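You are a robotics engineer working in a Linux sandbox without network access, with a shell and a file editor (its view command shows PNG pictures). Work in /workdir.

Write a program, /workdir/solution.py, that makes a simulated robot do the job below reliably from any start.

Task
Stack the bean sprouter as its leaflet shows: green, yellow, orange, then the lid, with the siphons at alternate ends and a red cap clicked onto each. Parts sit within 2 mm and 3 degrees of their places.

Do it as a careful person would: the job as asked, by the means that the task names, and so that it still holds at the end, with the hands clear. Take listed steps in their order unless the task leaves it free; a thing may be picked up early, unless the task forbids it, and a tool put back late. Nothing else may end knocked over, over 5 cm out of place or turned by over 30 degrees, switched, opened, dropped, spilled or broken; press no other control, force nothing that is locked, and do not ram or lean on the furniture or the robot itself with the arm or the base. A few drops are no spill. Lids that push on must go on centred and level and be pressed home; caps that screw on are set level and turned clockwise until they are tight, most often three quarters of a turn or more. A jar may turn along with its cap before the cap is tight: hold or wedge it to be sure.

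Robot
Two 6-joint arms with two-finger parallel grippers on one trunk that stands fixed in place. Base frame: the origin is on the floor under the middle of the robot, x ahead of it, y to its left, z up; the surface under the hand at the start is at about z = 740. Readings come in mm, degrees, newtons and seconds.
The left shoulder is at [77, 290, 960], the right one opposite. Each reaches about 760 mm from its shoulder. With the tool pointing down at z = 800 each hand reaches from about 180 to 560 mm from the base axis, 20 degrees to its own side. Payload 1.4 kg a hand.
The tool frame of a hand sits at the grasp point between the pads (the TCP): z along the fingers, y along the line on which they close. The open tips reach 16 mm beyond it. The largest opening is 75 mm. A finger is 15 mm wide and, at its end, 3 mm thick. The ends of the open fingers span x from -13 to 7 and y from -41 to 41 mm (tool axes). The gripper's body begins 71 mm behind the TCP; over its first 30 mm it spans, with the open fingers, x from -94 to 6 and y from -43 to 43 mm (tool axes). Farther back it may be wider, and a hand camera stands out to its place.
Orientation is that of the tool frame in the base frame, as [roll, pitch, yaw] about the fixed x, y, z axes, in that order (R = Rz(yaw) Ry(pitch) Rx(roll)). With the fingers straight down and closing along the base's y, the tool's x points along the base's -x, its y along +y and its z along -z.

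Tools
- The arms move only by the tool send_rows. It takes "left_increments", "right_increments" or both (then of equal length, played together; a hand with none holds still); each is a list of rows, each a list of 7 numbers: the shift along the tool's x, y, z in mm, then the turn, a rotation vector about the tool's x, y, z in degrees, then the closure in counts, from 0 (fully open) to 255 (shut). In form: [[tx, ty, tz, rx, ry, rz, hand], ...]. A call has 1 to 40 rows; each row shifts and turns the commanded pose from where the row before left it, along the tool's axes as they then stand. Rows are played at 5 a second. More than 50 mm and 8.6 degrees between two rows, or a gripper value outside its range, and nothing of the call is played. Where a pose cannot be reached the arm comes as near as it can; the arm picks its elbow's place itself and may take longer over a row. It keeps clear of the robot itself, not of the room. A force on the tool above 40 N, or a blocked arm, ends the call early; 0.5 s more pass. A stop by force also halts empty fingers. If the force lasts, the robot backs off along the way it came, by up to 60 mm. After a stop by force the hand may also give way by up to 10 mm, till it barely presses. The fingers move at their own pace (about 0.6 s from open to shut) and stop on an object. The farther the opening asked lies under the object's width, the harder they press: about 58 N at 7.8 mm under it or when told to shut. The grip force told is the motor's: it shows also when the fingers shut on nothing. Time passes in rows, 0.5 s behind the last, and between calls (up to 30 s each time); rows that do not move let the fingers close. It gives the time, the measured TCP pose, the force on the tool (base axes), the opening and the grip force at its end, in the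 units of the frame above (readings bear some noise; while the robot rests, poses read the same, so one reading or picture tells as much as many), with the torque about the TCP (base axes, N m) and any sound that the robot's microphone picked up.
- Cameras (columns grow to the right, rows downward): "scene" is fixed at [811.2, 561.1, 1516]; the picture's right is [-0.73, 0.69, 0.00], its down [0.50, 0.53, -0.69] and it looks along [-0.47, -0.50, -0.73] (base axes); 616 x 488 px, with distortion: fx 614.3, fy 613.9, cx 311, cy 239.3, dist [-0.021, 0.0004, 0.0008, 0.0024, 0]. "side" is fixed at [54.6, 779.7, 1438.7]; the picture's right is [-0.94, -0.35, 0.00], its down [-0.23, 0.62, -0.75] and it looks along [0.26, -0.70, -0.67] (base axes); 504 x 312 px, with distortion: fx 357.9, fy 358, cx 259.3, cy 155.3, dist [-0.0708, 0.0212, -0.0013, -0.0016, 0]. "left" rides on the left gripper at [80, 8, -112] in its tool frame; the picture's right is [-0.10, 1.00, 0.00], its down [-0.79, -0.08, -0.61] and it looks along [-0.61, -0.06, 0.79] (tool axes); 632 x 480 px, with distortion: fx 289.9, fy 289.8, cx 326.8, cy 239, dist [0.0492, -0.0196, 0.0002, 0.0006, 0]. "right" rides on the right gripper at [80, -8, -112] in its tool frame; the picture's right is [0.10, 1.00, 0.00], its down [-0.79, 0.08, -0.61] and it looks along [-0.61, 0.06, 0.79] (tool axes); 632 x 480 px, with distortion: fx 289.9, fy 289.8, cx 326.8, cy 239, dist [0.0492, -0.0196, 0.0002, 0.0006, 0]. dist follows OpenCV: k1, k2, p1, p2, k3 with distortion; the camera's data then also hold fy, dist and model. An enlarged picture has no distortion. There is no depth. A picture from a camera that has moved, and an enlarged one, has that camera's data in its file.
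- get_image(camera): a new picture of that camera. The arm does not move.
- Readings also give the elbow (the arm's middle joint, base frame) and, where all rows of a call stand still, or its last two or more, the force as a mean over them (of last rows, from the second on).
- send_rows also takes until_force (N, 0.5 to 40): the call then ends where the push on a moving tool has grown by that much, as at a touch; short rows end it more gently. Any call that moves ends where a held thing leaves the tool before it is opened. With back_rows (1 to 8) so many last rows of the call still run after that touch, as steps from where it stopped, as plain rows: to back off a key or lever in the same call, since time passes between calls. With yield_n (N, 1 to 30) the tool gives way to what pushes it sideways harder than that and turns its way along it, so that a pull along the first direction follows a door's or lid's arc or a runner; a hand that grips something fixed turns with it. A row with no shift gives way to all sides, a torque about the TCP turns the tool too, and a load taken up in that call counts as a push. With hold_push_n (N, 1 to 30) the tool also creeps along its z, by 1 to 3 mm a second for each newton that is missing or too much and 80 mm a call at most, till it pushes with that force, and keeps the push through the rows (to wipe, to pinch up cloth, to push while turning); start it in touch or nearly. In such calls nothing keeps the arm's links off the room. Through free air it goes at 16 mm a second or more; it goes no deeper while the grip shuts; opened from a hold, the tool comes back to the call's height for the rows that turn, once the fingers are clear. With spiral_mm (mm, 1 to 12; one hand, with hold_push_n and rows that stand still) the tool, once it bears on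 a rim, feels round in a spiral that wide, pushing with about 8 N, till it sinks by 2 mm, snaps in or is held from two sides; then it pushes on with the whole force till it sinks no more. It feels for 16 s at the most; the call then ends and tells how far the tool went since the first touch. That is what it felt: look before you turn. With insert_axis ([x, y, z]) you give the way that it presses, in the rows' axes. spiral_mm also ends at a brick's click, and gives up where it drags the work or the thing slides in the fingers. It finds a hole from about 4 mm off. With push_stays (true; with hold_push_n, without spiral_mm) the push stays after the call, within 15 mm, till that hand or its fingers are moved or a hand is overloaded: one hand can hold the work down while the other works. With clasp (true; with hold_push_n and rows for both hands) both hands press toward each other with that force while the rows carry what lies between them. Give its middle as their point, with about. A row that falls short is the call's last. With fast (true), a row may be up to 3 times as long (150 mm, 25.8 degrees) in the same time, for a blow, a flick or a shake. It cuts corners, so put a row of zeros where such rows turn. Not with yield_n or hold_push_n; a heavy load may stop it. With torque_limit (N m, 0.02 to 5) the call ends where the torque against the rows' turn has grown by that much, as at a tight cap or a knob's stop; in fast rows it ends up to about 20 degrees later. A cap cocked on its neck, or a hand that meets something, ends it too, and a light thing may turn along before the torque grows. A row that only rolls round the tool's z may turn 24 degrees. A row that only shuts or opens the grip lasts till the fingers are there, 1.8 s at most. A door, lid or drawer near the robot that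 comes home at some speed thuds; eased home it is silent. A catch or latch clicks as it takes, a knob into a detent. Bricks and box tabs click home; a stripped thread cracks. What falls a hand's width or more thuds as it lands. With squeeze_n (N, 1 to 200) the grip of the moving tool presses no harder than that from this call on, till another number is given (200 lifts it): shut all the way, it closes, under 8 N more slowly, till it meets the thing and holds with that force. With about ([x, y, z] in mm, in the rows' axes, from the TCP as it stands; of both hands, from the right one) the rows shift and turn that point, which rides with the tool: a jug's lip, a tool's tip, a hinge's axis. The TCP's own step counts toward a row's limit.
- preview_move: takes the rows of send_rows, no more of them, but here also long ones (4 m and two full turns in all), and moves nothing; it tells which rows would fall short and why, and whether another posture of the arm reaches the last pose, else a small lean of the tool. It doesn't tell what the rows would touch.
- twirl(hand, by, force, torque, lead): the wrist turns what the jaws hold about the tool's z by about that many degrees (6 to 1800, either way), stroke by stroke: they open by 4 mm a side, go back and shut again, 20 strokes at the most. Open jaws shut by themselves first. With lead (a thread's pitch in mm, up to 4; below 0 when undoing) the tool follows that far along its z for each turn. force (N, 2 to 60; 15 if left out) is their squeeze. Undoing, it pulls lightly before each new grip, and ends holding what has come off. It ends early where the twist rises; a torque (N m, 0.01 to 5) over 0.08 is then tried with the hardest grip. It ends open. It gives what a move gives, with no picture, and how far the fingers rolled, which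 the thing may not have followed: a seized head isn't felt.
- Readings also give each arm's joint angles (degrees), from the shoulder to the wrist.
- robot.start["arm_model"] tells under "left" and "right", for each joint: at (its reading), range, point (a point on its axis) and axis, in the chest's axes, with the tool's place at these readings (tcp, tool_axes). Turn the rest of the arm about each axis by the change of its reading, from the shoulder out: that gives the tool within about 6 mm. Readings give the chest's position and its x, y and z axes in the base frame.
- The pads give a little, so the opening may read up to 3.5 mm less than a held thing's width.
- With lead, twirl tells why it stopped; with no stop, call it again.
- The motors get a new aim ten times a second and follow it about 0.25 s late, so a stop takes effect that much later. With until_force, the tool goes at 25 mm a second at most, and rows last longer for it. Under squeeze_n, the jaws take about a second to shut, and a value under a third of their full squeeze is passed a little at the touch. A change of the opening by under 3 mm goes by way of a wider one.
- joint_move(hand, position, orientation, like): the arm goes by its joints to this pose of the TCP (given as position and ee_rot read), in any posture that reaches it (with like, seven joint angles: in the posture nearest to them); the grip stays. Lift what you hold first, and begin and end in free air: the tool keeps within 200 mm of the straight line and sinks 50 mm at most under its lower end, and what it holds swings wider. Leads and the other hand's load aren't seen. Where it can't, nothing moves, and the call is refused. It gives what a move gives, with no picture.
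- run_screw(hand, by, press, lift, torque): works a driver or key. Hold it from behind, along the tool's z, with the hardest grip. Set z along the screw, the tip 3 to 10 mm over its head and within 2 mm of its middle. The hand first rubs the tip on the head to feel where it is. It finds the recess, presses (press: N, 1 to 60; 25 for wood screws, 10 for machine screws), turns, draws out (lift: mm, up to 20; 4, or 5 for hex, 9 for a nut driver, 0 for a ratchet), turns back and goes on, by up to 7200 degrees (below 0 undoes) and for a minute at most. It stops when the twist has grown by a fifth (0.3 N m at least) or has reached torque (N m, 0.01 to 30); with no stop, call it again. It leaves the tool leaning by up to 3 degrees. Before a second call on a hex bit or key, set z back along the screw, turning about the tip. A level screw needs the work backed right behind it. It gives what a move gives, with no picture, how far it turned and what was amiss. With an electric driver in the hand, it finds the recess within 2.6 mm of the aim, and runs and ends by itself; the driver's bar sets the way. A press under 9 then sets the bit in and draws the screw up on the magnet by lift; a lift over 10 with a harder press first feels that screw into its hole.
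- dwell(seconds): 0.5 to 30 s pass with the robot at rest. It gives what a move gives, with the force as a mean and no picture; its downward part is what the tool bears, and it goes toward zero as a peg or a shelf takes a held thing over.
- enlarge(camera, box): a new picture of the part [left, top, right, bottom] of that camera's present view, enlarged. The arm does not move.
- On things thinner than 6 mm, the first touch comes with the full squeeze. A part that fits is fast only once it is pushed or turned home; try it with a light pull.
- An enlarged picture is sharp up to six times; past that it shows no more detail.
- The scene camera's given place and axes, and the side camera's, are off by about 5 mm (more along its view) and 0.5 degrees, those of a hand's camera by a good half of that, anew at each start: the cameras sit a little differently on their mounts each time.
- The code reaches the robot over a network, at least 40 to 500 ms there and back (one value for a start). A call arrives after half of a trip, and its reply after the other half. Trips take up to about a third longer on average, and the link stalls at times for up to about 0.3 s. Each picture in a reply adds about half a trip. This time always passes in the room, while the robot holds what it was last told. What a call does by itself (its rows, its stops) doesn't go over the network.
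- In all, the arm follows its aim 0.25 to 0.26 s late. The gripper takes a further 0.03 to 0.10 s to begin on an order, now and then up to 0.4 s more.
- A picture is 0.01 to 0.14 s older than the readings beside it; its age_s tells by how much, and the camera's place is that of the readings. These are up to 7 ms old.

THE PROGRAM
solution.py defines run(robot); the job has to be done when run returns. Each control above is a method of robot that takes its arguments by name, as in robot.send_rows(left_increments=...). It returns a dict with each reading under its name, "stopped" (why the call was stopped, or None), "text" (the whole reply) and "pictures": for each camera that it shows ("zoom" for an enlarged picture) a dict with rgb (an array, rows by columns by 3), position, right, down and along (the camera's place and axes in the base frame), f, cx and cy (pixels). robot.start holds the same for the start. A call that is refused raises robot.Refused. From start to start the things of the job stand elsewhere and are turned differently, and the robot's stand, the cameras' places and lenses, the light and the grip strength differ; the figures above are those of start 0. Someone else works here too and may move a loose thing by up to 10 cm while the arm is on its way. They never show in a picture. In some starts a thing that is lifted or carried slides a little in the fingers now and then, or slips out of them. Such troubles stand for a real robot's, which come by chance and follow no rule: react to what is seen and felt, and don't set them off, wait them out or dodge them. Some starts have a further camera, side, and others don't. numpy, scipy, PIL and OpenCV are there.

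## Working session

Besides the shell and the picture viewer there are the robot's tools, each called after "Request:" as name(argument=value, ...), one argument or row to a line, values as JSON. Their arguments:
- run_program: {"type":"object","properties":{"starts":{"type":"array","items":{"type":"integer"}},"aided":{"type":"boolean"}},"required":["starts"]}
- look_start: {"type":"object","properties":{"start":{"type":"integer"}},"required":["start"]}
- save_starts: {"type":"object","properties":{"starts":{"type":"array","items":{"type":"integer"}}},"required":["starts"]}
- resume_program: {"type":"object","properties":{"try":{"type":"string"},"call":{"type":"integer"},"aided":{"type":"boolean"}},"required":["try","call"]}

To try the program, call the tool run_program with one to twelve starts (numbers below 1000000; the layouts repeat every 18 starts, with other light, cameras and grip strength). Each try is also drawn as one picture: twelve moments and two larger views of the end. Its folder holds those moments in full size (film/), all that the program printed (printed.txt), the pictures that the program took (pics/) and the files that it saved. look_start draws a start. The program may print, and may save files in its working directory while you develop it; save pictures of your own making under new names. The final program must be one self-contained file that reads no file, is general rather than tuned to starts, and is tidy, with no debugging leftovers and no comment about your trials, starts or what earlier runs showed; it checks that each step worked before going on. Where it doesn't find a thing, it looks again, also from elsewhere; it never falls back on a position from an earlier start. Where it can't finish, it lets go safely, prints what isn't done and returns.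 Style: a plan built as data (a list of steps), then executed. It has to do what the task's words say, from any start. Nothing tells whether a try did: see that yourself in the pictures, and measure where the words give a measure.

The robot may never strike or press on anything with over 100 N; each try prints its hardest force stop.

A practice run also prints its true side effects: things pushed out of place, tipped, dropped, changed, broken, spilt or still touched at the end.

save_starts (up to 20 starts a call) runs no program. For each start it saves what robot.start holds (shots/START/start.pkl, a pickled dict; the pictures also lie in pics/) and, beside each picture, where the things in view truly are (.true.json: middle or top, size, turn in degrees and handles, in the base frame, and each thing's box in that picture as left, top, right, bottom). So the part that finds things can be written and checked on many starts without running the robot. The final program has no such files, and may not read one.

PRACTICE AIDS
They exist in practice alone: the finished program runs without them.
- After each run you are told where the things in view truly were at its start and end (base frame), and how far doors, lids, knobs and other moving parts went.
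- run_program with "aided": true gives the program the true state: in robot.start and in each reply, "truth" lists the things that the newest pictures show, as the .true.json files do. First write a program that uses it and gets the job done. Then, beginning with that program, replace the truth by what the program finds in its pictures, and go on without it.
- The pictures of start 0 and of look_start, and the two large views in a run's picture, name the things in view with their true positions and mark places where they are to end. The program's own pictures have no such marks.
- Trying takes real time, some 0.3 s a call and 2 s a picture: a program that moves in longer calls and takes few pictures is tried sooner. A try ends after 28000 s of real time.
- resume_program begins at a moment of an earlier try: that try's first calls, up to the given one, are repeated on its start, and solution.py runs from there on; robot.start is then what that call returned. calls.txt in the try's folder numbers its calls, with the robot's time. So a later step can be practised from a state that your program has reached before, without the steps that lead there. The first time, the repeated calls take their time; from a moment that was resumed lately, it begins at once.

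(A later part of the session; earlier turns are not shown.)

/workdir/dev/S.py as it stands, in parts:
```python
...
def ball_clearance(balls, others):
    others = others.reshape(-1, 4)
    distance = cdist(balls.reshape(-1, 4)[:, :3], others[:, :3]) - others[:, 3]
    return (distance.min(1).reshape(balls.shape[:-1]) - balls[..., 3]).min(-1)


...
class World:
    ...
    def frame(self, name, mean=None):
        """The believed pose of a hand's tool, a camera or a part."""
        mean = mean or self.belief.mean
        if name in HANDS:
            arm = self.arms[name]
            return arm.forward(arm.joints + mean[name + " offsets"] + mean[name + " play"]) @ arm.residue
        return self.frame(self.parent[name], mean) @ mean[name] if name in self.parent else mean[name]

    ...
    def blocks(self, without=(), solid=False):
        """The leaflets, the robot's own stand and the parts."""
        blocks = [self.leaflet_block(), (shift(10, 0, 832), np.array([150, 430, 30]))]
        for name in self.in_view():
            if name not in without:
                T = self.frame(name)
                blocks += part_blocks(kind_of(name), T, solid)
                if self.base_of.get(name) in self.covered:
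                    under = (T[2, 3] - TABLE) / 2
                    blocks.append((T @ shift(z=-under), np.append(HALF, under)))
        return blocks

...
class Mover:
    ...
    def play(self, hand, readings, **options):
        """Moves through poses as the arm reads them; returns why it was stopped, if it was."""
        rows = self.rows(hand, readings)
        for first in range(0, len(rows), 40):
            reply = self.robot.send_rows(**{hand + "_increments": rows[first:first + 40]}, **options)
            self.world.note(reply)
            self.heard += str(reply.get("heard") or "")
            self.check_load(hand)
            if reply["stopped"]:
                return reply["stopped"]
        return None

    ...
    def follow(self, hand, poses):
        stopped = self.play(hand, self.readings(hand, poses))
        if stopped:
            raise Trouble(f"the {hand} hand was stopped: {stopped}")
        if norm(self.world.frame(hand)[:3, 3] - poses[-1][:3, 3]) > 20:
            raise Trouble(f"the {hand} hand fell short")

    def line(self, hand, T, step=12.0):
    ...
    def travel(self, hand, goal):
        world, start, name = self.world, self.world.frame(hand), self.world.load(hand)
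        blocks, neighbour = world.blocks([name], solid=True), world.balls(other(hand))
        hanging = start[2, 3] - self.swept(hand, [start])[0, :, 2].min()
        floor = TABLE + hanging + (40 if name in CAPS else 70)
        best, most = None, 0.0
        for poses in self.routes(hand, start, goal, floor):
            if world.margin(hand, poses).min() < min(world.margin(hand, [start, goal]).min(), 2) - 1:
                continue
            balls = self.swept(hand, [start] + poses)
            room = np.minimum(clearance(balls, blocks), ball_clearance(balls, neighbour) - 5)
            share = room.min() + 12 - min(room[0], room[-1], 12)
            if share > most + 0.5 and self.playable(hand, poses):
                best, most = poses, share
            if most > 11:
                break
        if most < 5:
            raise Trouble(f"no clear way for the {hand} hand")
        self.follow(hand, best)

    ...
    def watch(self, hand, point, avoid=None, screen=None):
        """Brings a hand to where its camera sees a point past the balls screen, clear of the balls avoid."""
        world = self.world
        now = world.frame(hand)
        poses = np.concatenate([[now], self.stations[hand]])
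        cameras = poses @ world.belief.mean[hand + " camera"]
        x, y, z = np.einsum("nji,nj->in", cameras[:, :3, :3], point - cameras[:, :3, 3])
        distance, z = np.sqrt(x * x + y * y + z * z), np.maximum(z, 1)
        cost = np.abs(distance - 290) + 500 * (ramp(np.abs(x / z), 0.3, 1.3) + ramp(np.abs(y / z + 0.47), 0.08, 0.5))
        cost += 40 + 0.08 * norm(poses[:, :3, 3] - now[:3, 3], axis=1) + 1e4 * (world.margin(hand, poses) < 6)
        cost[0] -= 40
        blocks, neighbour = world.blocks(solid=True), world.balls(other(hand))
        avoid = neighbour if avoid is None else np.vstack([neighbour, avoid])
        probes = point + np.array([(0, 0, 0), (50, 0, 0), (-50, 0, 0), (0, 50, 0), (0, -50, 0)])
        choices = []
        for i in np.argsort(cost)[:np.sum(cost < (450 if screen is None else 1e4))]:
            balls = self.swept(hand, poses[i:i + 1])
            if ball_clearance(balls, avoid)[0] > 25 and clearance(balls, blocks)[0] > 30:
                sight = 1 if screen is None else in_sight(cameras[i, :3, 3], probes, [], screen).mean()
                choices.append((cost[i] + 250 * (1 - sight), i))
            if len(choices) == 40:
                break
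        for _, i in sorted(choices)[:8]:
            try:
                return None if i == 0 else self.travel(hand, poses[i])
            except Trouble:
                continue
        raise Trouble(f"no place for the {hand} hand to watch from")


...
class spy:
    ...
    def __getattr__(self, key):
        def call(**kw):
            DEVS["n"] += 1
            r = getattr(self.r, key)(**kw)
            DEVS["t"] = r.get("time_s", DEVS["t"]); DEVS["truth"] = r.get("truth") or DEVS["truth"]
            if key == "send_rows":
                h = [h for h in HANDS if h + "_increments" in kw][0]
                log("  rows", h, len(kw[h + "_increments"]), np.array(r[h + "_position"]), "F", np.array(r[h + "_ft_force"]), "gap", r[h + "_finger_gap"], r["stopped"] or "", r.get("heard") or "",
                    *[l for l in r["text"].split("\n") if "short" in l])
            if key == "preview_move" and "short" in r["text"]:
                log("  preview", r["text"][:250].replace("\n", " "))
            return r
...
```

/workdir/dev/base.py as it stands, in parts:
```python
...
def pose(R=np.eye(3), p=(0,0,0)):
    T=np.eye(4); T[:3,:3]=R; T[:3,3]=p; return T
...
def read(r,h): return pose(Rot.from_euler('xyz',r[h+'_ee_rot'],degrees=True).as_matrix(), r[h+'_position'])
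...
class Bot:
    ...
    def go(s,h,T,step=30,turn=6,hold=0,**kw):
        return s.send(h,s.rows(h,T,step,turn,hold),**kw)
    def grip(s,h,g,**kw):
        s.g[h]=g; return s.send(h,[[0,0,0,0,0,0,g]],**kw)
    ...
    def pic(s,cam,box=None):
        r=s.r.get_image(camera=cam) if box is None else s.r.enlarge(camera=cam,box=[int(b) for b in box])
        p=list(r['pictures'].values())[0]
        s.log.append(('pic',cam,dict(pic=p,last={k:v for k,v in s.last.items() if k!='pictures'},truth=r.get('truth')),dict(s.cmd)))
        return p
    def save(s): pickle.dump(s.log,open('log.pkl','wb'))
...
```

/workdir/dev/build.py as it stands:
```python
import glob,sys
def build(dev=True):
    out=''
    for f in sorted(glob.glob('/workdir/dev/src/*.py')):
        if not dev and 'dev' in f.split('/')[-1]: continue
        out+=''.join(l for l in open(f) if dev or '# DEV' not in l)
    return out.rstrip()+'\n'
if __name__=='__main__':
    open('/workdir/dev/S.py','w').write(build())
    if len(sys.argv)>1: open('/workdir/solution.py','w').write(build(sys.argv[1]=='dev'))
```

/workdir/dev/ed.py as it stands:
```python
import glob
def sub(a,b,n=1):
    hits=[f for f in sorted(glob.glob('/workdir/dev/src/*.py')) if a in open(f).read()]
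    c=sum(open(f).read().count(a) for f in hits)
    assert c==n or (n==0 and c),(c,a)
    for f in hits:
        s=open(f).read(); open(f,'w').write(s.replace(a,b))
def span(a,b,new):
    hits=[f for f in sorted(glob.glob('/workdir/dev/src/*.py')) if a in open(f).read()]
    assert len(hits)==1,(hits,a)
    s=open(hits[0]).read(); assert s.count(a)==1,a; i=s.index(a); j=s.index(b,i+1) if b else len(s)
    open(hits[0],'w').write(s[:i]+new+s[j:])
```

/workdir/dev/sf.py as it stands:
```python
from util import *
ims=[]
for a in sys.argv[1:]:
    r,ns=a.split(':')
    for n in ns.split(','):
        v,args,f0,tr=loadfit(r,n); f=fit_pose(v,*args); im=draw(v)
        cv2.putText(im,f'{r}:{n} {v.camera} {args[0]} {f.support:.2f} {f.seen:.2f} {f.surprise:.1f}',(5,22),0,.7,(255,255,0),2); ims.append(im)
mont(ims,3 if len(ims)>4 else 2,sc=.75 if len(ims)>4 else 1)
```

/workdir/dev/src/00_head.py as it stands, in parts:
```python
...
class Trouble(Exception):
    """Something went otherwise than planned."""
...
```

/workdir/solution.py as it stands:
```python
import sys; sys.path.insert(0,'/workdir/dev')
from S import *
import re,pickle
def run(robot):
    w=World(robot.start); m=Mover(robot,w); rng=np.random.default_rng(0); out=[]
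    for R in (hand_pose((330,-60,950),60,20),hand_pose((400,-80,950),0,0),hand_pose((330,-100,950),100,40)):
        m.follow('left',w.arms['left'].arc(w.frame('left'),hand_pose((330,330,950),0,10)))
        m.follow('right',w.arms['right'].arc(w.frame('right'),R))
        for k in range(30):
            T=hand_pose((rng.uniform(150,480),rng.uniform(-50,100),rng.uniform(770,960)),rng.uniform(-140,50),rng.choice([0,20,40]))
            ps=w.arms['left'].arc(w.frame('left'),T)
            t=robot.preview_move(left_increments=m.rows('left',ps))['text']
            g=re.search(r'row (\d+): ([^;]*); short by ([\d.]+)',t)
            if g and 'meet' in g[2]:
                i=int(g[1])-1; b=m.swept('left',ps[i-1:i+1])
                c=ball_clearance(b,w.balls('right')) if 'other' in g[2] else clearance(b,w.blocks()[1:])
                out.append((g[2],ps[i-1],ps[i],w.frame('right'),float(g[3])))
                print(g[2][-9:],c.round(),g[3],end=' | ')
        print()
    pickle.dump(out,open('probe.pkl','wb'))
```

Request:
run_program(
  starts=[2],
  aided=true,
)

```text
start 2: the program ran to its end; ended at 26 s after 96 calls; force stops 0; side effects: none; picture: runs/010_start2/film.png
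truly, at the start (base frame, mm): sprouter drip dish middle [550.0, 112.0, 763.0], turned 176.0 degrees; green seed tray middle [401.0, 333.0, 762.0], turned 97.0 degrees; yellow seed tray middle [622.0, -164.0, 762.0], turned -5.0 degrees; orange seed tray middle [565.0, 273.0, 762.0], turned 82.0 degrees; sprouter lid middle [446.0, -177.0, 756.0], turned -91.0 degrees; siphon cap middle [434.0, 48.0, 750.0], turned 173.0 degrees; siphon cap middle [351.0, 177.0, 750.0], turned 21.0 degrees; siphon cap middle [462.0, -5.0, 750.0], turned -63.0 degrees; cone disc middle [364.0, -375.0, 771.0], turned -90.0 degrees; cone disc middle [454.0, -375.0, 771.0], turned -90.0 degrees; red sealing ring middle [554.0, -370.0, 761.0], turned -90.0 degrees; cone disc middle [364.0, -470.0, 771.0], turned -90.0 degrees; cone disc middle [454.0, -470.0, 771.0], turned -90.0 degrees; drying board middle [464.0, -470.0, 760.0], turned -90.0 degrees
truly, at the end (base frame, mm): sprouter drip dish middle [550.0, 112.0, 763.0], turned 176.0 degrees; green seed tray middle [401.0, 333.0, 762.0], turned 97.0 degrees; yellow seed tray middle [622.0, -164.0, 762.0], turned -5.0 degrees; orange seed tray middle [565.0, 273.0, 762.0], turned 82.0 degrees; sprouter lid middle [446.0, -177.0, 756.0], turned -91.0 degrees; siphon cap middle [434.0, 48.0, 750.0], turned 173.0 degrees; siphon cap middle [351.0, 177.0, 750.0], turned 21.0 degrees; siphon cap middle [462.0, -5.0, 750.0], turned -63.0 degrees; cone disc middle [364.0, -375.0, 771.0], turned -90.0 degrees; cone disc middle [454.0, -375.0, 771.0], turned -90.0 degrees; red sealing ring middle [554.0, -370.0, 761.0], turned -90.0 degrees; cone disc middle [364.0, -470.0, 771.0], turned -90.0 degrees; cone disc middle [454.0, -470.0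, 771.0], turned -90.0 degrees; drying board middle [464.0, -470.0, 760.0], turned -90.0 degrees
other arm [15. -4.] 5.0 | other arm [  2. -14.] 20.0 | other arm [  5. -21.] 17.0 | ot's body [14. -7.] 9.0 | other arm [38. 26.] 10.0 | other arm [14. -3.] 18.0 | other arm [31. 14.] 17.0 | other arm [ 14. -15.] 20.0 | other arm [30.  3.] 7.0 | other arm [ 3. -4.] 19.0 | other arm [25.  7.] 25.0 | other arm [54. 45.] 17.0 | other arm [47. 33.] 12.0 | 
ot's body [ -1. -14.] 11.0 | other arm [ 6. -7.] 20.0 | other arm [15. -2.] 9.0 | other arm [ 11. -17.] 15.0 | other arm [34.  6.] 9.0 | other arm [ -6. -29.] 25.0 | other arm [24.  1.] 3.0 | ot's body [  9. -12.] 18.0 | other arm [ -6. -25.] 7.0 | ot's body [ -2. -18.] 5.0 | other arm [40. 25.] 18.0 | other arm [21. -5.] 27.0 | ot's body [ -4. -17.] 8.0 | other arm [12. -6.] 21.0 | ot's body [  6. -13.] 20.0 | other arm [32.  5.] 13.0 | other arm [ 7. -1.] 15.0 | 
other arm [ 9. -3.] 19.0 | ot's body [10. -4.] 7.0 | ot's body [ -5. -18.] 9.0 | ot's body [15. -5.] 11.0 | ot's body [ -1. -20.] 27.0 |
```

```bash
cd /workdir/dev; python3 - <<'EOF'
from ed import *
sub('np.array([150, 430, 30]))]','np.array([155, 435, 35]))]')
sub('ball_clearance(balls, avoid)[0] > 25','ball_clearance(balls, avoid)[0] > 65')
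sub('ball_clearance(balls, neighbour) - 5','ball_clearance(balls, neighbour) - 15')
sub('''            if reply["stopped"]:
''','''            if "out of reach" in reply["text"]:
                raise Trouble(f"the {hand} hand fell short")
            if reply["stopped"]:
''')
sub('''        if norm(self.world.frame(hand)[:3, 3] - poses[-1][:3, 3]) > 20:
            raise Trouble(f"the {hand} hand fell short")
''','')
sub('*[l for l in r["text"].split("\\n") if "short" in l]','*[l[50:140] for l in r["text"].split("\\n") if "short" in l]')
sub('r["text"][:250]','r["text"][25:110]')
EOF
cd ..; python3 dev/build.py dev
```

```text
(no output)
```

Request:
run_program(
  starts=[0],
  aided=true,
)

```text
start 0: the program ran to its end; ended at 108 s after 139 calls; force stops 0; side effects: none; picture: runs/011_start0/film.png
truly, at the start (base frame, mm): sprouter drip dish middle [411.0, 46.0, 763.0], turned 89.0 degrees; green seed tray middle [313.0, 353.0, 762.0], turned 70.0 degrees; yellow seed tray middle [489.0, -167.0, 762.0], turned 112.0 degrees; orange seed tray middle [542.0, 311.0, 762.0], turned -121.0 degrees; sprouter lid middle [301.0, -152.0, 756.0], turned 134.0 degrees; siphon cap middle [316.0, 200.0, 750.0], turned -49.0 degrees; siphon cap middle [266.0, 156.0, 750.0], turned 11.0 degrees; siphon cap middle [253.0, 108.0, 750.0], turned 77.0 degrees; cone disc middle [264.0, -375.0, 771.0], turned -90.0 degrees; cone disc middle [354.0, -375.0, 771.0], turned -90.0 degrees; red sealing ring middle [454.0, -370.0, 761.0], turned -90.0 degrees; cone disc middle [264.0, -470.0, 771.0], turned -90.0 degrees; cone disc middle [354.0, -470.0, 771.0], turned -90.0 degrees; sprouter leaflet middle [690.0, -30.0, 873.0], turned -91.0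 degrees; drying board middle [364.0, -470.0, 760.0], turned -90.0 degrees; drum hood middle [454.0, -470.0, 777.0], turned -90.0 degrees
truly, at the end (base frame, mm): sprouter drip dish middle [411.0, 46.0, 763.0], turned 89.0 degrees; green seed tray middle [412.0, 46.0, 800.0], turned -91.0 degrees; yellow seed tray middle [489.0, -167.0, 762.0], turned 112.0 degrees; orange seed tray middle [542.0, 311.0, 762.0], turned -121.0 degrees; sprouter lid middle [301.0, -152.0, 756.0], turned 134.0 degrees; siphon cap middle [316.0, 200.0, 750.0], turned -49.0 degrees; siphon cap middle [325.0, 77.0, 750.0], turned 12.0 degrees; siphon cap middle [263.0, 111.0, 748.0], turned 48.0 degrees; cone disc middle [264.0, -375.0, 771.0], turned -90.0 degrees; cone disc middle [354.0, -375.0, 771.0], turned -90.0 degrees; red sealing ring middle [454.0, -370.0, 761.0], turned -90.0 degrees; cone disc middle [264.0, -470.0, 771.0], turned -90.0 degrees; cone disc middle [354.0, -470.0, 771.0], turned -90.0 degrees; drying board middle [364.0, -470.0, 760.0], turned -90.0 degrees; drum hood middle [454.0, -470.0, 777.0], turned -90.0 degrees
cap onto green: cap 2 not seen where expected
cap onto green: cap 1 has left the fingers
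cap onto green: cap 1 has left the fingers
Giving up: too many attempts
Not done: cap onto green
Not done: yellow onto green
Not done: cap onto yellow
Not done: orange onto yellow
Not done: cap onto orange
Not done: lid onto orange
```

```bash
cd /workdir; cat > dev/lg <<'EOF'
#!/bin/bash
# lg RUN [from to] [pattern to drop]
f=$(ls -d /workdir/runs/$(printf %03d $1)_*)/log.txt
awk -v a=${2:-0} -v b=${3:-99999} '{n=substr($1,2)+0; if(n>=a&&n<=b) print}' $f | grep -Ev "${4:-fit#|  rows}" | sed -E 's/ [0-9]+s [0-9]+r\] +/ /; s/^\[//; s/  +/ /g; s/\[ /[/g; s/ \]/]/g; s/\.0([], ])/\1/g' | cut -c1-${W:-190}
EOF
chmod +x dev/lg; dev/lg 11 25 200 "fit#.*(yellow|orange|lid|dish|green)" | grep -v "cap.*sc 1.[0-9] "; cat runs/011_start0/calls.txt | tail -5 | cut -c1-200
```

```text
26 rows left 3 [363.1 334.4 803.] F [0.1 0.3 1.7] gap 32.6 
27 rows left 1 [362.3 335.3 801.9] F [-0.8 -0.5 0.5] gap 32.6 
29 rows left 10 [362.2 336.1 774.9] F [0.5 -1.2 1.7] gap 32.6 
30 grasp miss [0.3 0.1 0.4 0.2 0. 0.]
31 rows left 1 [361.9 336.4 774.4] F [-0.5 1. 1.1] gap 2.3 
33 rows left 9 [362.9 336.6 824.7] F [0.1 0.4 -2.] gap 2.3 
38 rows left 31 [359.8 49.6 850.2] F [-2.9 2. -0.1] gap 2.3 
42 rows left 3 [358.6 41.8 834.6] F [2.2 -1.5 -1.2] gap 2.3 
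45 miss [-2.5 -0.5 15.2 -0.6 0.2 -0.2]
46 rows left 1 [358.8 39.8 831.1] F [2. -1.6 -0.6] gap 2.3 
47 rows left 1 [358.3 39.3 829.2] F [-2.2 1. -1.1] gap 2.3 
48 rows left 1 [358.2 39.8 829.9] F [1.7 -1.9 -1.7] gap 2.3 
49 rows left 1 [358.9 40. 829.8] F [-0.9 0.2 -1.3] gap 2.3 
50 rows left 1 [359.5 38.7 831.] F [-0.8 0.4 -1.] gap 2.3 
53 miss [2. 1. 12.8 0.3 -0.2 -0.1]
54 rows left 1 [358.6 39.4 830.2] F [1.5 -0.7 -1.8] gap 2.3 
55 rows left 1 [358.5 39.9 830.1] F [-2.1 2.6 -0.4] gap 2.3 
56 rows left 1 [359. 39.8 830.4] F [0.5 -2. -0.9] gap 2.3 
57 rows left 1 [358.8 40.6 829.9] F [0.9 -1.1 -0.5] gap 2.3 
60 miss [0.5 -0.8 11.7 -0.1 0. 0.1]
61 rows left 1 [359.3 41.7 829.7] F [0.6 -1.4 0.3] gap 2.3 
62 rows left 1 [358.8 41.4 829.5] F [-2.3 1.8 0.] gap 2.3 
63 rows left 1 [360. 41.3 829.3] F [-3.1 3.4 -0.7] gap 2.3 
64 rows left 1 [359.2 42. 827.5] F [2.4 -2.4 -1.3] gap 2.3 
65 rows left 1 [359.7 41.1 829.] F [0. -0.1 -3.] gap 2.3 
68 miss [0.1 0.6 10.7 0.1 -0.1 -0.]
69 rows left 1 [358.8 40.3 830.1] F [0.3 0.2 -2.4] gap 2.3 
70 rows left 1 [359.2 40.9 830.8] F [0.2 -0.2 -1.8] gap 2.3 
71 rows left 1 [359.9 40.3 830.9] F [-1.1 1.3 -1.4] gap 2.3 
72 rows left 1 [359.3 41.4 830.5] F [0.4 -0.2 0.6] gap 2.3 
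73 rows left 1 [359.2 41.5 830.4] F [-0.3 -0.6 -0.5] gap 2.3 
76 miss [-0.5 0.1 12.4 -0.1 0.1 0.1]
77 rows left 5 [359.6 41.5 818.] F [-0.3 -0.4 2.8] gap 2.3 
80 seat [-0.3 0.3 0.5 -0. 0.1 0.1] 
81 rows left 1 [359.7 41.8 817.6] F [-0.5 0.1 0.8] gap 18.5 
82 rows left 4 [359.6 40.9 855.7] F [2.5 -2.2 -0.7] gap 18.5 
85 sits green [-0.2 0.3 0.3 0. -0.1 0.1]
88 MOVE cap 2 left cost 1.5 base green grasp [0. 1.5 23.] lean 0 q [41. 23. 133. 24. 90. -49.] [34. 48. 75. 57. 90. 94.] to [415.1 6.4 790.2] off [-0.2 -0.1 0.5 -0.4 1.9 2.4]
90 rows right 17 [230.4 -114.3 1006.7] F [-0.3 -0.7 -1.4] gap 75 
93 rows left 10 [268.7 154.8 807.3] F [0.2 -0.3 0.8] gap 38.5 
94 fit#114 left cap sup 1.00 seen 1.00 sur 1 sc 8.9 d [-1.4 -0.7 -0.7 -0.1 0.1 -0.1] true [266, 156, 750] 11 tilt 0 err [1.7 1. -0.2]
95 rows left 2 [267.3 153.5 794.1] F [0.4 0.4 0.7] gap 38.5 
96 rows left 1 [266.5 152.8 794.1] F [-1.2 0.6 0.8] gap 38.5 
97 fit#115 left cap sup 0.00 seen 1.00 sur 0 sc 9 d [0. 0. 0. 0. 0. 0.] true [253, 108, 750] 77 tilt 0 err [15.9 49.3 0.5]
97 fit#116 left cap sup 0.00 seen 1.00 sur 0 sc 9 d [0. 0. 0. 0. 0. 0.] true [253, 108, 750] 77 tilt 0 err [15.9 49.3 0.5]
98 fit#117 scene cap sup 0.00 seen 0.85 sur 0 sc 3.6 d [0. 0. 0. 0. 0. 0.] true [253, 108, 750] 77 tilt 0 err [15.9 49.3 0.5]
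98 fit#118 scene cap sup 0.00 seen 0.85 sur 0 sc 3.6 d [0. 0. 0. 0. 0. 0.] true [253, 108, 750] 77 tilt 0 err [15.9 49.3 0.5]
99 fit#119 right cap sup 0.00 seen 1.00 sur 0 sc 4.2 d [0. 0. 0. -0. 0. 0.] true [253, 108, 750] 77 tilt 0 err [15.9 49.3 0.5]
99 fit#120 right cap sup 0.00 seen 1.00 sur 0 sc 4.2 d [0. 0. 0. 0. -0. 0.] true [253, 108, 750] 77 tilt 0 err [15.9 49.3 0.5]
100 fit#121 side cap sup 0.00 seen 1.00 sur 0 sc 2.2 d [0. 0. 0. 0. 0. 0.] true [253, 108, 750] 77 tilt 0 err [15.9 49.3 0.5]
100 fit#122 side cap sup 0.00 seen 1.00 sur 0 sc 2.2 d [0. 0. 0. 0. 0. 0.] true [253, 108, 750] 77 tilt 0 err [15.9 49.3 0.5]
100 PRINT cap onto green: cap 2 not seen where expected
101 rows left 1 [266.5 152.8 794.1] F [-0.8 1.7 0.3] gap 38.5 
102 rows left 4 [266.2 152.1 833.6] F [0.3 0.5 -0.3] gap 38.5 
104 fit#125 left cap sup 1.00 seen 0.47 sur 0.3 sc 6.7 d [-1. -6.8 -0. 0. -0.1 0.] true [325, 77, 750] 12 tilt 0 err [3.2 1.7 0.5]
106 fit#131 right cap sup 0.82 seen 1.00 sur 0.9 sc 4.4 d [1. 1.1 -0.7 0.1 -0. 0.] true [325, 77, 750] 12 tilt 0 err [6.3 2.5 -0.2]
107 MOVE cap 1 left cost 1.5 base green grasp [-0.8 1.3 23.] lean 0 q [46. 29. 123. 28. 90. -14.] [34. 48. 74. 57. 90. 94.] to [417.4 7.4 790.2] off [-0.7 0.1 0.1 -0.1 2.2 2.7]
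109 rows right 4 [268.2 -153.5 1006.7] F [0.2 0.5 -0.1] gap 75 
111 rows left 8 [251.4 105. 807.3] F [-0.5 -0.4 1.6] gap 38.5 
112 fit#136 left cap sup 0.98 seen 1.00 sur 0.8 sc 7.8 d [-0.2 -1. 0.1 -0. -0.2 -0.1] true [253, 108, 750] 77 tilt 0 err [4.4 0.8 0.7]
113 rows left 2 [252.4 103.1 795.6] F [-1.9 1.8 0.9] gap 38.5 
114 rows left 1 [251.4 105.4 794.2] F [1.3 -2.3 -1.5] gap 38.5 
115 rows left 1 [252.3 103.9 796.2] F [1.3 -2.1 -0.9] gap 38.5 
116 fit#137 left cap sup 0.97 seen 1.00 sur 1 sc 7.9 d [-0.3 -1. 0.1 -0. -0.1 -0.1] true [253, 108, 750] 77 tilt 0 err [4.2 0.8 0.7]
117 rows left 11 [250.8 102.7 764.7] F [-1.5 1. 0.7] gap 38.5 
118 rows left 1 [250.7 103.9 763.4] F [-1.7 1.1 2.2] gap 38.5 
119 rows left 1 [252.5 103.5 763.2] F [-1.2 1. 0.2] gap 38.5 
120 fit#138 left cap sup 0.72 seen 1.00 sur 0.6 sc 8.2 d [0.1 0. -0.4 0. -0.1 -0.] true [253, 108, 750] 77 tilt 0 err [4.5 1.8 0.1]
120 grasp miss [0.7 -0.2 -0. -0. 0.1 0.3]
121 rows left 1 [253.1 102.6 763.4] F [-0.9 0.6 0.6] gap 15.1 
122 fit#139 left cap sup 0.70 seen 0.47 sur 0.4 sc 8.1 d [0. -0. -0.2 -0.2 -0.3 -0.] true [253, 108, 751] 77 tilt 0 err [4.3 1.9 -0.6]
123 rows left 9 [254. 103. 818.8] F [0.6 -1. -0.4] gap 0.4 stopped in row 9 (left hand): the held thing left the tool; the commanded pose is now the measured one 
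123 PRINT cap onto green: cap 1 has left the fingers
125 fit#141 left cap sup 0.97 seen 1.00 sur 0.4 sc 7.8 d [-0.8 0.5 0.3 0.1 0. -0.] true [253, 108, 750] 76 tilt 0 err [4.2 2.5 0.8]
127 MOVE cap 1 left cost 1.5 base green grasp [-0.8 1.3 23.] lean 0 q [46. 29. 123. 28. 90. -14.] [34. 49. 74. 57. 90. 94.] to [417.5 7.7 790.1] off [-0.8 0.1 0.2 -0.1 1.9 2.4]
129 rows left 6 [251.9 105.4 807.] F [-0.3 -0.6 0.5] gap 37.9 
130 fit#152 left cap sup 0.99 seen 1.00 sur 0.3 sc 7.9 d [0. 0.2 0.1 0. -0. 0.] true [253, 108, 750] 76 tilt 0 err [5. 2.3 0.6]
131 rows left 2 [252.1 105.2 794.6] F [0.5 -1.2 0.1] gap 37.9 
132 fit#153 left cap sup 0.97 seen 1.00 sur 1.1 sc 7.9 d [0.2 -0.8 0.6 -0.1 -0. -0.] true [253, 108, 750] 76 tilt 0 err [5.1 1.3 1.1]
133 rows left 11 [254. 104.5 764.6] F [-0.2 0.8 1.6] gap 37.9 
134 rows left 1 [252.2 103.7 764.1] F [0.6 0.2 1.1] gap 37.9 
135 fit#154 left cap sup 0.75 seen 1.00 sur 1.8 sc 8.1 d [-1.9 -0.7 -0.5 -0. 0.2 -0.1] true [253, 108, 750] 76 tilt 0 err [3.1 1.4 0.]
135 grasp miss [0.7 -1.1 0.8 0.4 0.1 0.2]
136 rows left 1 [252. 104. 763.1] F [0.5 -0.8 -0.3] gap 37.9 
137 rows left 1 [251.2 103.5 762.8] F [0.1 0.1 0.9] gap 15.2 
138 fit#155 left cap sup 0.68 seen 0.41 sur 0.7 sc 8.2 d [-0.1 -0.7 -0.2 -0.5 -0.1 -0.] true [253, 108, 751] 76 tilt 0 err [4.8 1.4 -0.7]
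139 rows left 9 [251.4 105.2 817.7] F [0.8 0.1 -1.2] gap 0 
139 PRINT cap onto green: cap 1 has left the fingers
139 PRINT Giving up: too many attempts
139 PRINT Not done: cap onto green
139 PRINT Not done: yellow onto green
139 PRINT Not done: cap onto yellow
139 PRINT Not done: orange onto yellow
139 PRINT Not done: cap onto orange
139 PRINT Not done: lid onto orange
135 103.2 s enlarge
136 104.1 s send_rows
137 105.5 s send_rows
138 105.7 s enlarge
139 108.3 s send_rows
```

```bash
cd /workdir; python3 dev/sf.py 11:138,139,154,155; ls runs/011_start0 runs/011_start0/film
```

```text
runs/011_start0:
calls.txt
film
film.png
fits
log.txt
pics
printed.txt
solution.py

runs/011_start0/film:
00_0s.png
01_6s.png
02_13s.png
03_23s.png
04_39s.png
05_50s.png
06_62s.png
07_73s.png
08_83s.png
09_94s.png
10_102s.png
11_108s.png
```

View /workdir/pics/a.png

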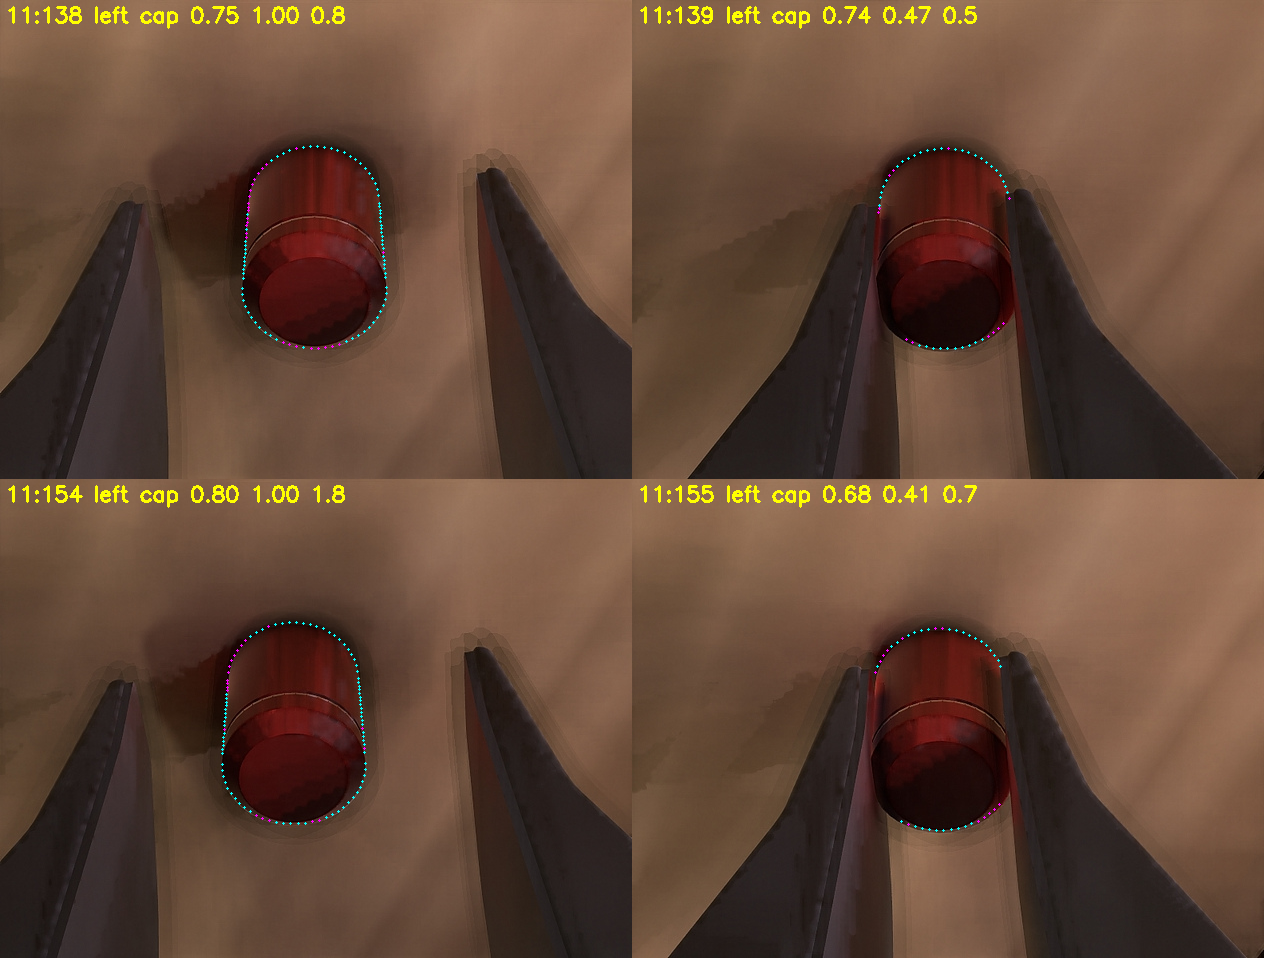

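```bash
cd /workdir; cat > solution.py <<'EOF'
import sys; sys.path.insert(0,'/workdir/dev')
from base import *
def run(robot):
    b=Bot(robot); h='left'; b.g[h]=126
    def tr():
        b.pic('left',[260,150,392,250]); t=[t for t in b.log[-1][2]['truth'] if 'siphon cap' in t['name']]
        t.sort(key=lambda t:np.linalg.norm(np.array(t['centre'])-b.cmd[h][:3,3]))
        t=t[0]; print('   ',t['centre'],t['yaw'],t.get('tilt'),b.last['left_position'],b.last['left_finger_gap'],b.last['left_gripper_force']); return t
    T0=b.cmd[h].copy()
    for d in ((0,0,0),(-1.5,0,0),(-3.5,0,0),(2,0,0),(0,0,3),(4,0,3)):
        print(d); T=T0@pose(p=d); b.go(h,T); b.grip(h,255); tr()
        for z in (4,8):
            r=b.go(h,pose(p=(0,0,z))@T,hold=5); tr()
            if r['stopped']: b.cmd[h]=read(r,h)
        b.go(h,pose(p=(0,0,-1))@T); b.grip(h,126)
    b.save()
EOF
```

```text
(no output)
```

Request:
resume_program(
  try="011_start0",
  call=119,
  aided=true,
)

```text
start 0: the program ran to its end; ended at 138 s after 54 calls; force stops 0; side effects: none; picture: runs/012_start0/film.png
truly, at the start (base frame, mm): sprouter drip dish middle [411.0, 46.0, 763.0], turned 89.0 degrees; green seed tray middle [313.0, 353.0, 762.0], turned 70.0 degrees; yellow seed tray middle [489.0, -167.0, 762.0], turned 112.0 degrees; orange seed tray middle [542.0, 311.0, 762.0], turned -121.0 degrees; sprouter lid middle [301.0, -152.0, 756.0], turned 134.0 degrees; siphon cap middle [316.0, 200.0, 750.0], turned -49.0 degrees; siphon cap middle [266.0, 156.0, 750.0], turned 11.0 degrees; siphon cap middle [253.0, 108.0, 750.0], turned 77.0 degrees; cone disc middle [264.0, -375.0, 771.0], turned -90.0 degrees; cone disc middle [354.0, -375.0, 771.0], turned -90.0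 degrees; red sealing ring middle [454.0, -370.0, 761.0], turned -90.0 degrees; cone disc middle [264.0, -470.0, 771.0], turned -90.0 degrees; cone disc middle [354.0, -470.0, 771.0], turned -90.0 degrees; sprouter leaflet middle [690.0, -30.0, 873.0], turned -91.0 degrees; drying board middle [364.0, -470.0, 760.0], turned -90.0 degrees; drum hood middle [454.0, -470.0, 777.0], turned -90.0 degrees
truly, at the end (base frame, mm): sprouter drip dish middle [411.0, 46.0, 763.0], turned 89.0 degrees; green seed tray middle [412.0, 46.0, 800.0], turned -91.0 degrees; yellow seed tray middle [489.0, -167.0, 762.0], turned 112.0 degrees; orange seed tray middle [542.0, 311.0, 762.0], turned -121.0 degrees; sprouter lid middle [301.0, -152.0, 756.0], turned 134.0 degrees; siphon cap middle [316.0, 200.0, 750.0], turned -49.0 degrees; siphon cap middle [325.0, 77.0, 750.0], turned 12.0 degrees; siphon cap middle [255.0, 110.0, 750.0], turned 95.0 degrees; cone disc middle [264.0, -375.0, 771.0], turned -90.0 degrees; cone disc middle [354.0, -375.0, 771.0], turned -90.0 degrees; red sealing ring middle [454.0, -370.0, 761.0], turned -90.0 degrees; cone disc middle [264.0, -470.0, 771.0], turned -90.0 degrees; cone disc middle [354.0, -470.0, 771.0], turned -90.0 degrees; drying board middle [364.0, -470.0, 760.0], turned -90.0 degrees; drum hood middle [454.0, -470.0, 777.0], turned -90.0 degrees
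(0, 0, 0)
    [253.0, 108.0, 751.0] 77.0 0 [252.8, 102.3, 763.6] 14.7 58.3
    [253.0, 109.0, 753.0] 77.0 0 [253.2, 103.5, 765.9] 14.7 58.1
    [253.0, 109.0, 756.0] 77.0 0 [253.2, 103.8, 769.5] 14.7 57.9
(-1.5, 0, 0)
    [254.0, 109.0, 751.0] 97.0 0 [254.6, 102.3, 762.5] 14.5 57.8
    [254.0, 109.0, 753.0] 97.0 0 [254.4, 102.5, 765.8] 14.5 57.4
    [254.0, 109.0, 757.0] 97.0 0 [254.5, 102.2, 769.2] 14.5 57.4
(-3.5, 0, 0)
    [254.0, 111.0, 751.0] 96.0 2 [256.0, 100.2, 762.4] 14.5 57.6
    [254.0, 111.0, 753.0] 96.0 2 [255.9, 100.5, 765.7] 14.5 57.9
    [254.0, 111.0, 757.0] 96.0 2 [255.6, 100.4, 769.0] 14.5 58.0
(2, 0, 0)
    [253.0, 110.0, 751.0] 95.0 1 [252.5, 105.0, 762.5] 14.4 57.9
    [252.0, 111.0, 752.0] 95.0 1 [252.2, 105.5, 764.4] 14.4 58.0
    [253.0, 110.0, 757.0] 95.0 1 [252.7, 104.6, 769.2] 14.4 57.7
(0, 0, 3)
    [253.0, 111.0, 751.0] 95.0 1 [253.5, 103.6, 759.2] 14.7 58.4
    [253.0, 111.0, 753.0] 95.0 1 [253.6, 103.7, 762.3] 14.7 57.7
    [254.0, 110.0, 757.0] 95.0 1 [254.2, 102.9, 765.9] 14.7 58.1
(4, 0, 3)
    [253.0, 110.0, 751.0] 95.0 0 [251.3, 106.7, 758.0] 14.5 58.1
    [254.0, 109.0, 754.0] 95.0 0 [252.6, 106.0, 761.9] 14.5 57.7
    [254.0, 110.0, 758.0] 95.0 0 [252.3, 106.1, 765.9] 14.5 57.7
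```

```bash
cd /workdir; cat > solution.py <<'EOF'
import sys; sys.path.insert(0,'/workdir/dev')
from base import *
def run(robot):
    b=Bot(robot); h='left'; b.g[h]=255
    def tr():
        b.pic('left',[260,150,392,250]); t=[t for t in b.log[-1][2]['truth'] if 'siphon cap' in t['name']]
        t.sort(key=lambda t:np.linalg.norm(np.array(t['centre'])-b.cmd[h][:3,3]))
        t=t[0]; print('   ',t['centre'],t['yaw'],t.get('tilt'),b.last['left_position'],b.last['left_finger_gap'],b.last['left_gripper_force']); return t
    T=b.cmd[h].copy(); tr()
    for z in (0,4,8,14,20,30,40,50,60,80,100,50,100,50,100):
        r=b.go(h,pose(p=(0,0,z))@T,step=10); tr()
        if r['stopped']: break
    b.save()
EOF
```

```text
(no output)
```

Request:
resume_program(
  try="011_start0",
  call=121,
  aided=true,
)

```text
start 0: the program ran to its end; ended at 99 s after 17 calls; force stops 0; side effects: none; picture: runs/013_start0/film.png
truly, at the start (base frame, mm): sprouter drip dish middle [411.0, 46.0, 763.0], turned 89.0 degrees; green seed tray middle [313.0, 353.0, 762.0], turned 70.0 degrees; yellow seed tray middle [489.0, -167.0, 762.0], turned 112.0 degrees; orange seed tray middle [542.0, 311.0, 762.0], turned -121.0 degrees; sprouter lid middle [301.0, -152.0, 756.0], turned 134.0 degrees; siphon cap middle [316.0, 200.0, 750.0], turned -49.0 degrees; siphon cap middle [266.0, 156.0, 750.0], turned 11.0 degrees; siphon cap middle [253.0, 108.0, 750.0], turned 77.0 degrees; cone disc middle [264.0, -375.0, 771.0], turned -90.0 degrees; cone disc middle [354.0, -375.0, 771.0], turned -90.0 degrees; red sealing ring middle [454.0, -370.0, 761.0], turned -90.0 degrees; cone disc middle [264.0, -470.0, 771.0], turned -90.0 degrees; cone disc middle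 [354.0, -470.0, 771.0], turned -90.0 degrees; sprouter leaflet middle [690.0, -30.0, 873.0], turned -91.0 degrees; drying board middle [364.0, -470.0, 760.0], turned -90.0 degrees; drum hood middle [454.0, -470.0, 777.0], turned -90.0 degrees
truly, at the end (base frame, mm): sprouter drip dish middle [411.0, 46.0, 763.0], turned 89.0 degrees; green seed tray middle [412.0, 46.0, 800.0], turned -91.0 degrees; yellow seed tray middle [489.0, -167.0, 762.0], turned 112.0 degrees; orange seed tray middle [542.0, 311.0, 762.0], turned -121.0 degrees; sprouter lid middle [301.0, -152.0, 756.0], turned 134.0 degrees; siphon cap middle [316.0, 200.0, 750.0], turned -49.0 degrees; siphon cap middle [325.0, 77.0, 750.0], turned 12.0 degrees; siphon cap middle [254.0, 108.0, 750.0], turned 76.0 degrees; cone disc middle [264.0, -375.0, 771.0], turned -90.0 degrees; cone disc middle [354.0, -375.0, 771.0], turned -90.0 degrees; red sealing ring middle [454.0, -370.0, 761.0], turned -90.0 degrees; cone disc middle [264.0, -470.0, 771.0], turned -90.0 degrees; cone disc middle [354.0, -470.0, 771.0], turned -90.0 degrees; drying board middle [364.0, -470.0, 760.0], turned -90.0 degrees; drum hood middle [454.0, -470.0, 777.0], turned -90.0 degrees; sprouter leaflet middle [690.0, -30.0, 873.0], turned -91.0 degrees
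    [253.0, 108.0, 751.0] 77.0 0 [253.0, 102.5, 763.4] 14.8 57.6
    [253.0, 108.0, 751.0] 77.0 0 [253.0, 102.5, 763.4] 14.8 57.8
    [253.0, 108.0, 753.0] 77.0 0 [253.2, 103.3, 766.0] 14.8 58.0
    [253.0, 109.0, 756.0] 77.0 0 [253.3, 103.9, 769.6] 14.8 58.0
    [253.0, 109.0, 762.0] 77.0 0 [253.4, 104.0, 775.6] 14.8 57.9
    [253.0, 109.0, 768.0] 77.0 0 [253.0, 104.2, 781.4] 14.8 58.1
    [253.0, 109.0, 778.0] 77.0 0 [253.3, 103.6, 791.0] 14.8 58.1
    [255.0, 106.0, 752.0] 76.0 8 [253.8, 103.0, 800.7] 15.2 0.0
STOP stopped in row 1 (left hand): the held thing left the tool; the commanded pose is now the measured one
    [254.0, 108.0, 750.0] 76.0 0 [254.5, 102.8, 805.7] 0.0 40.3
```

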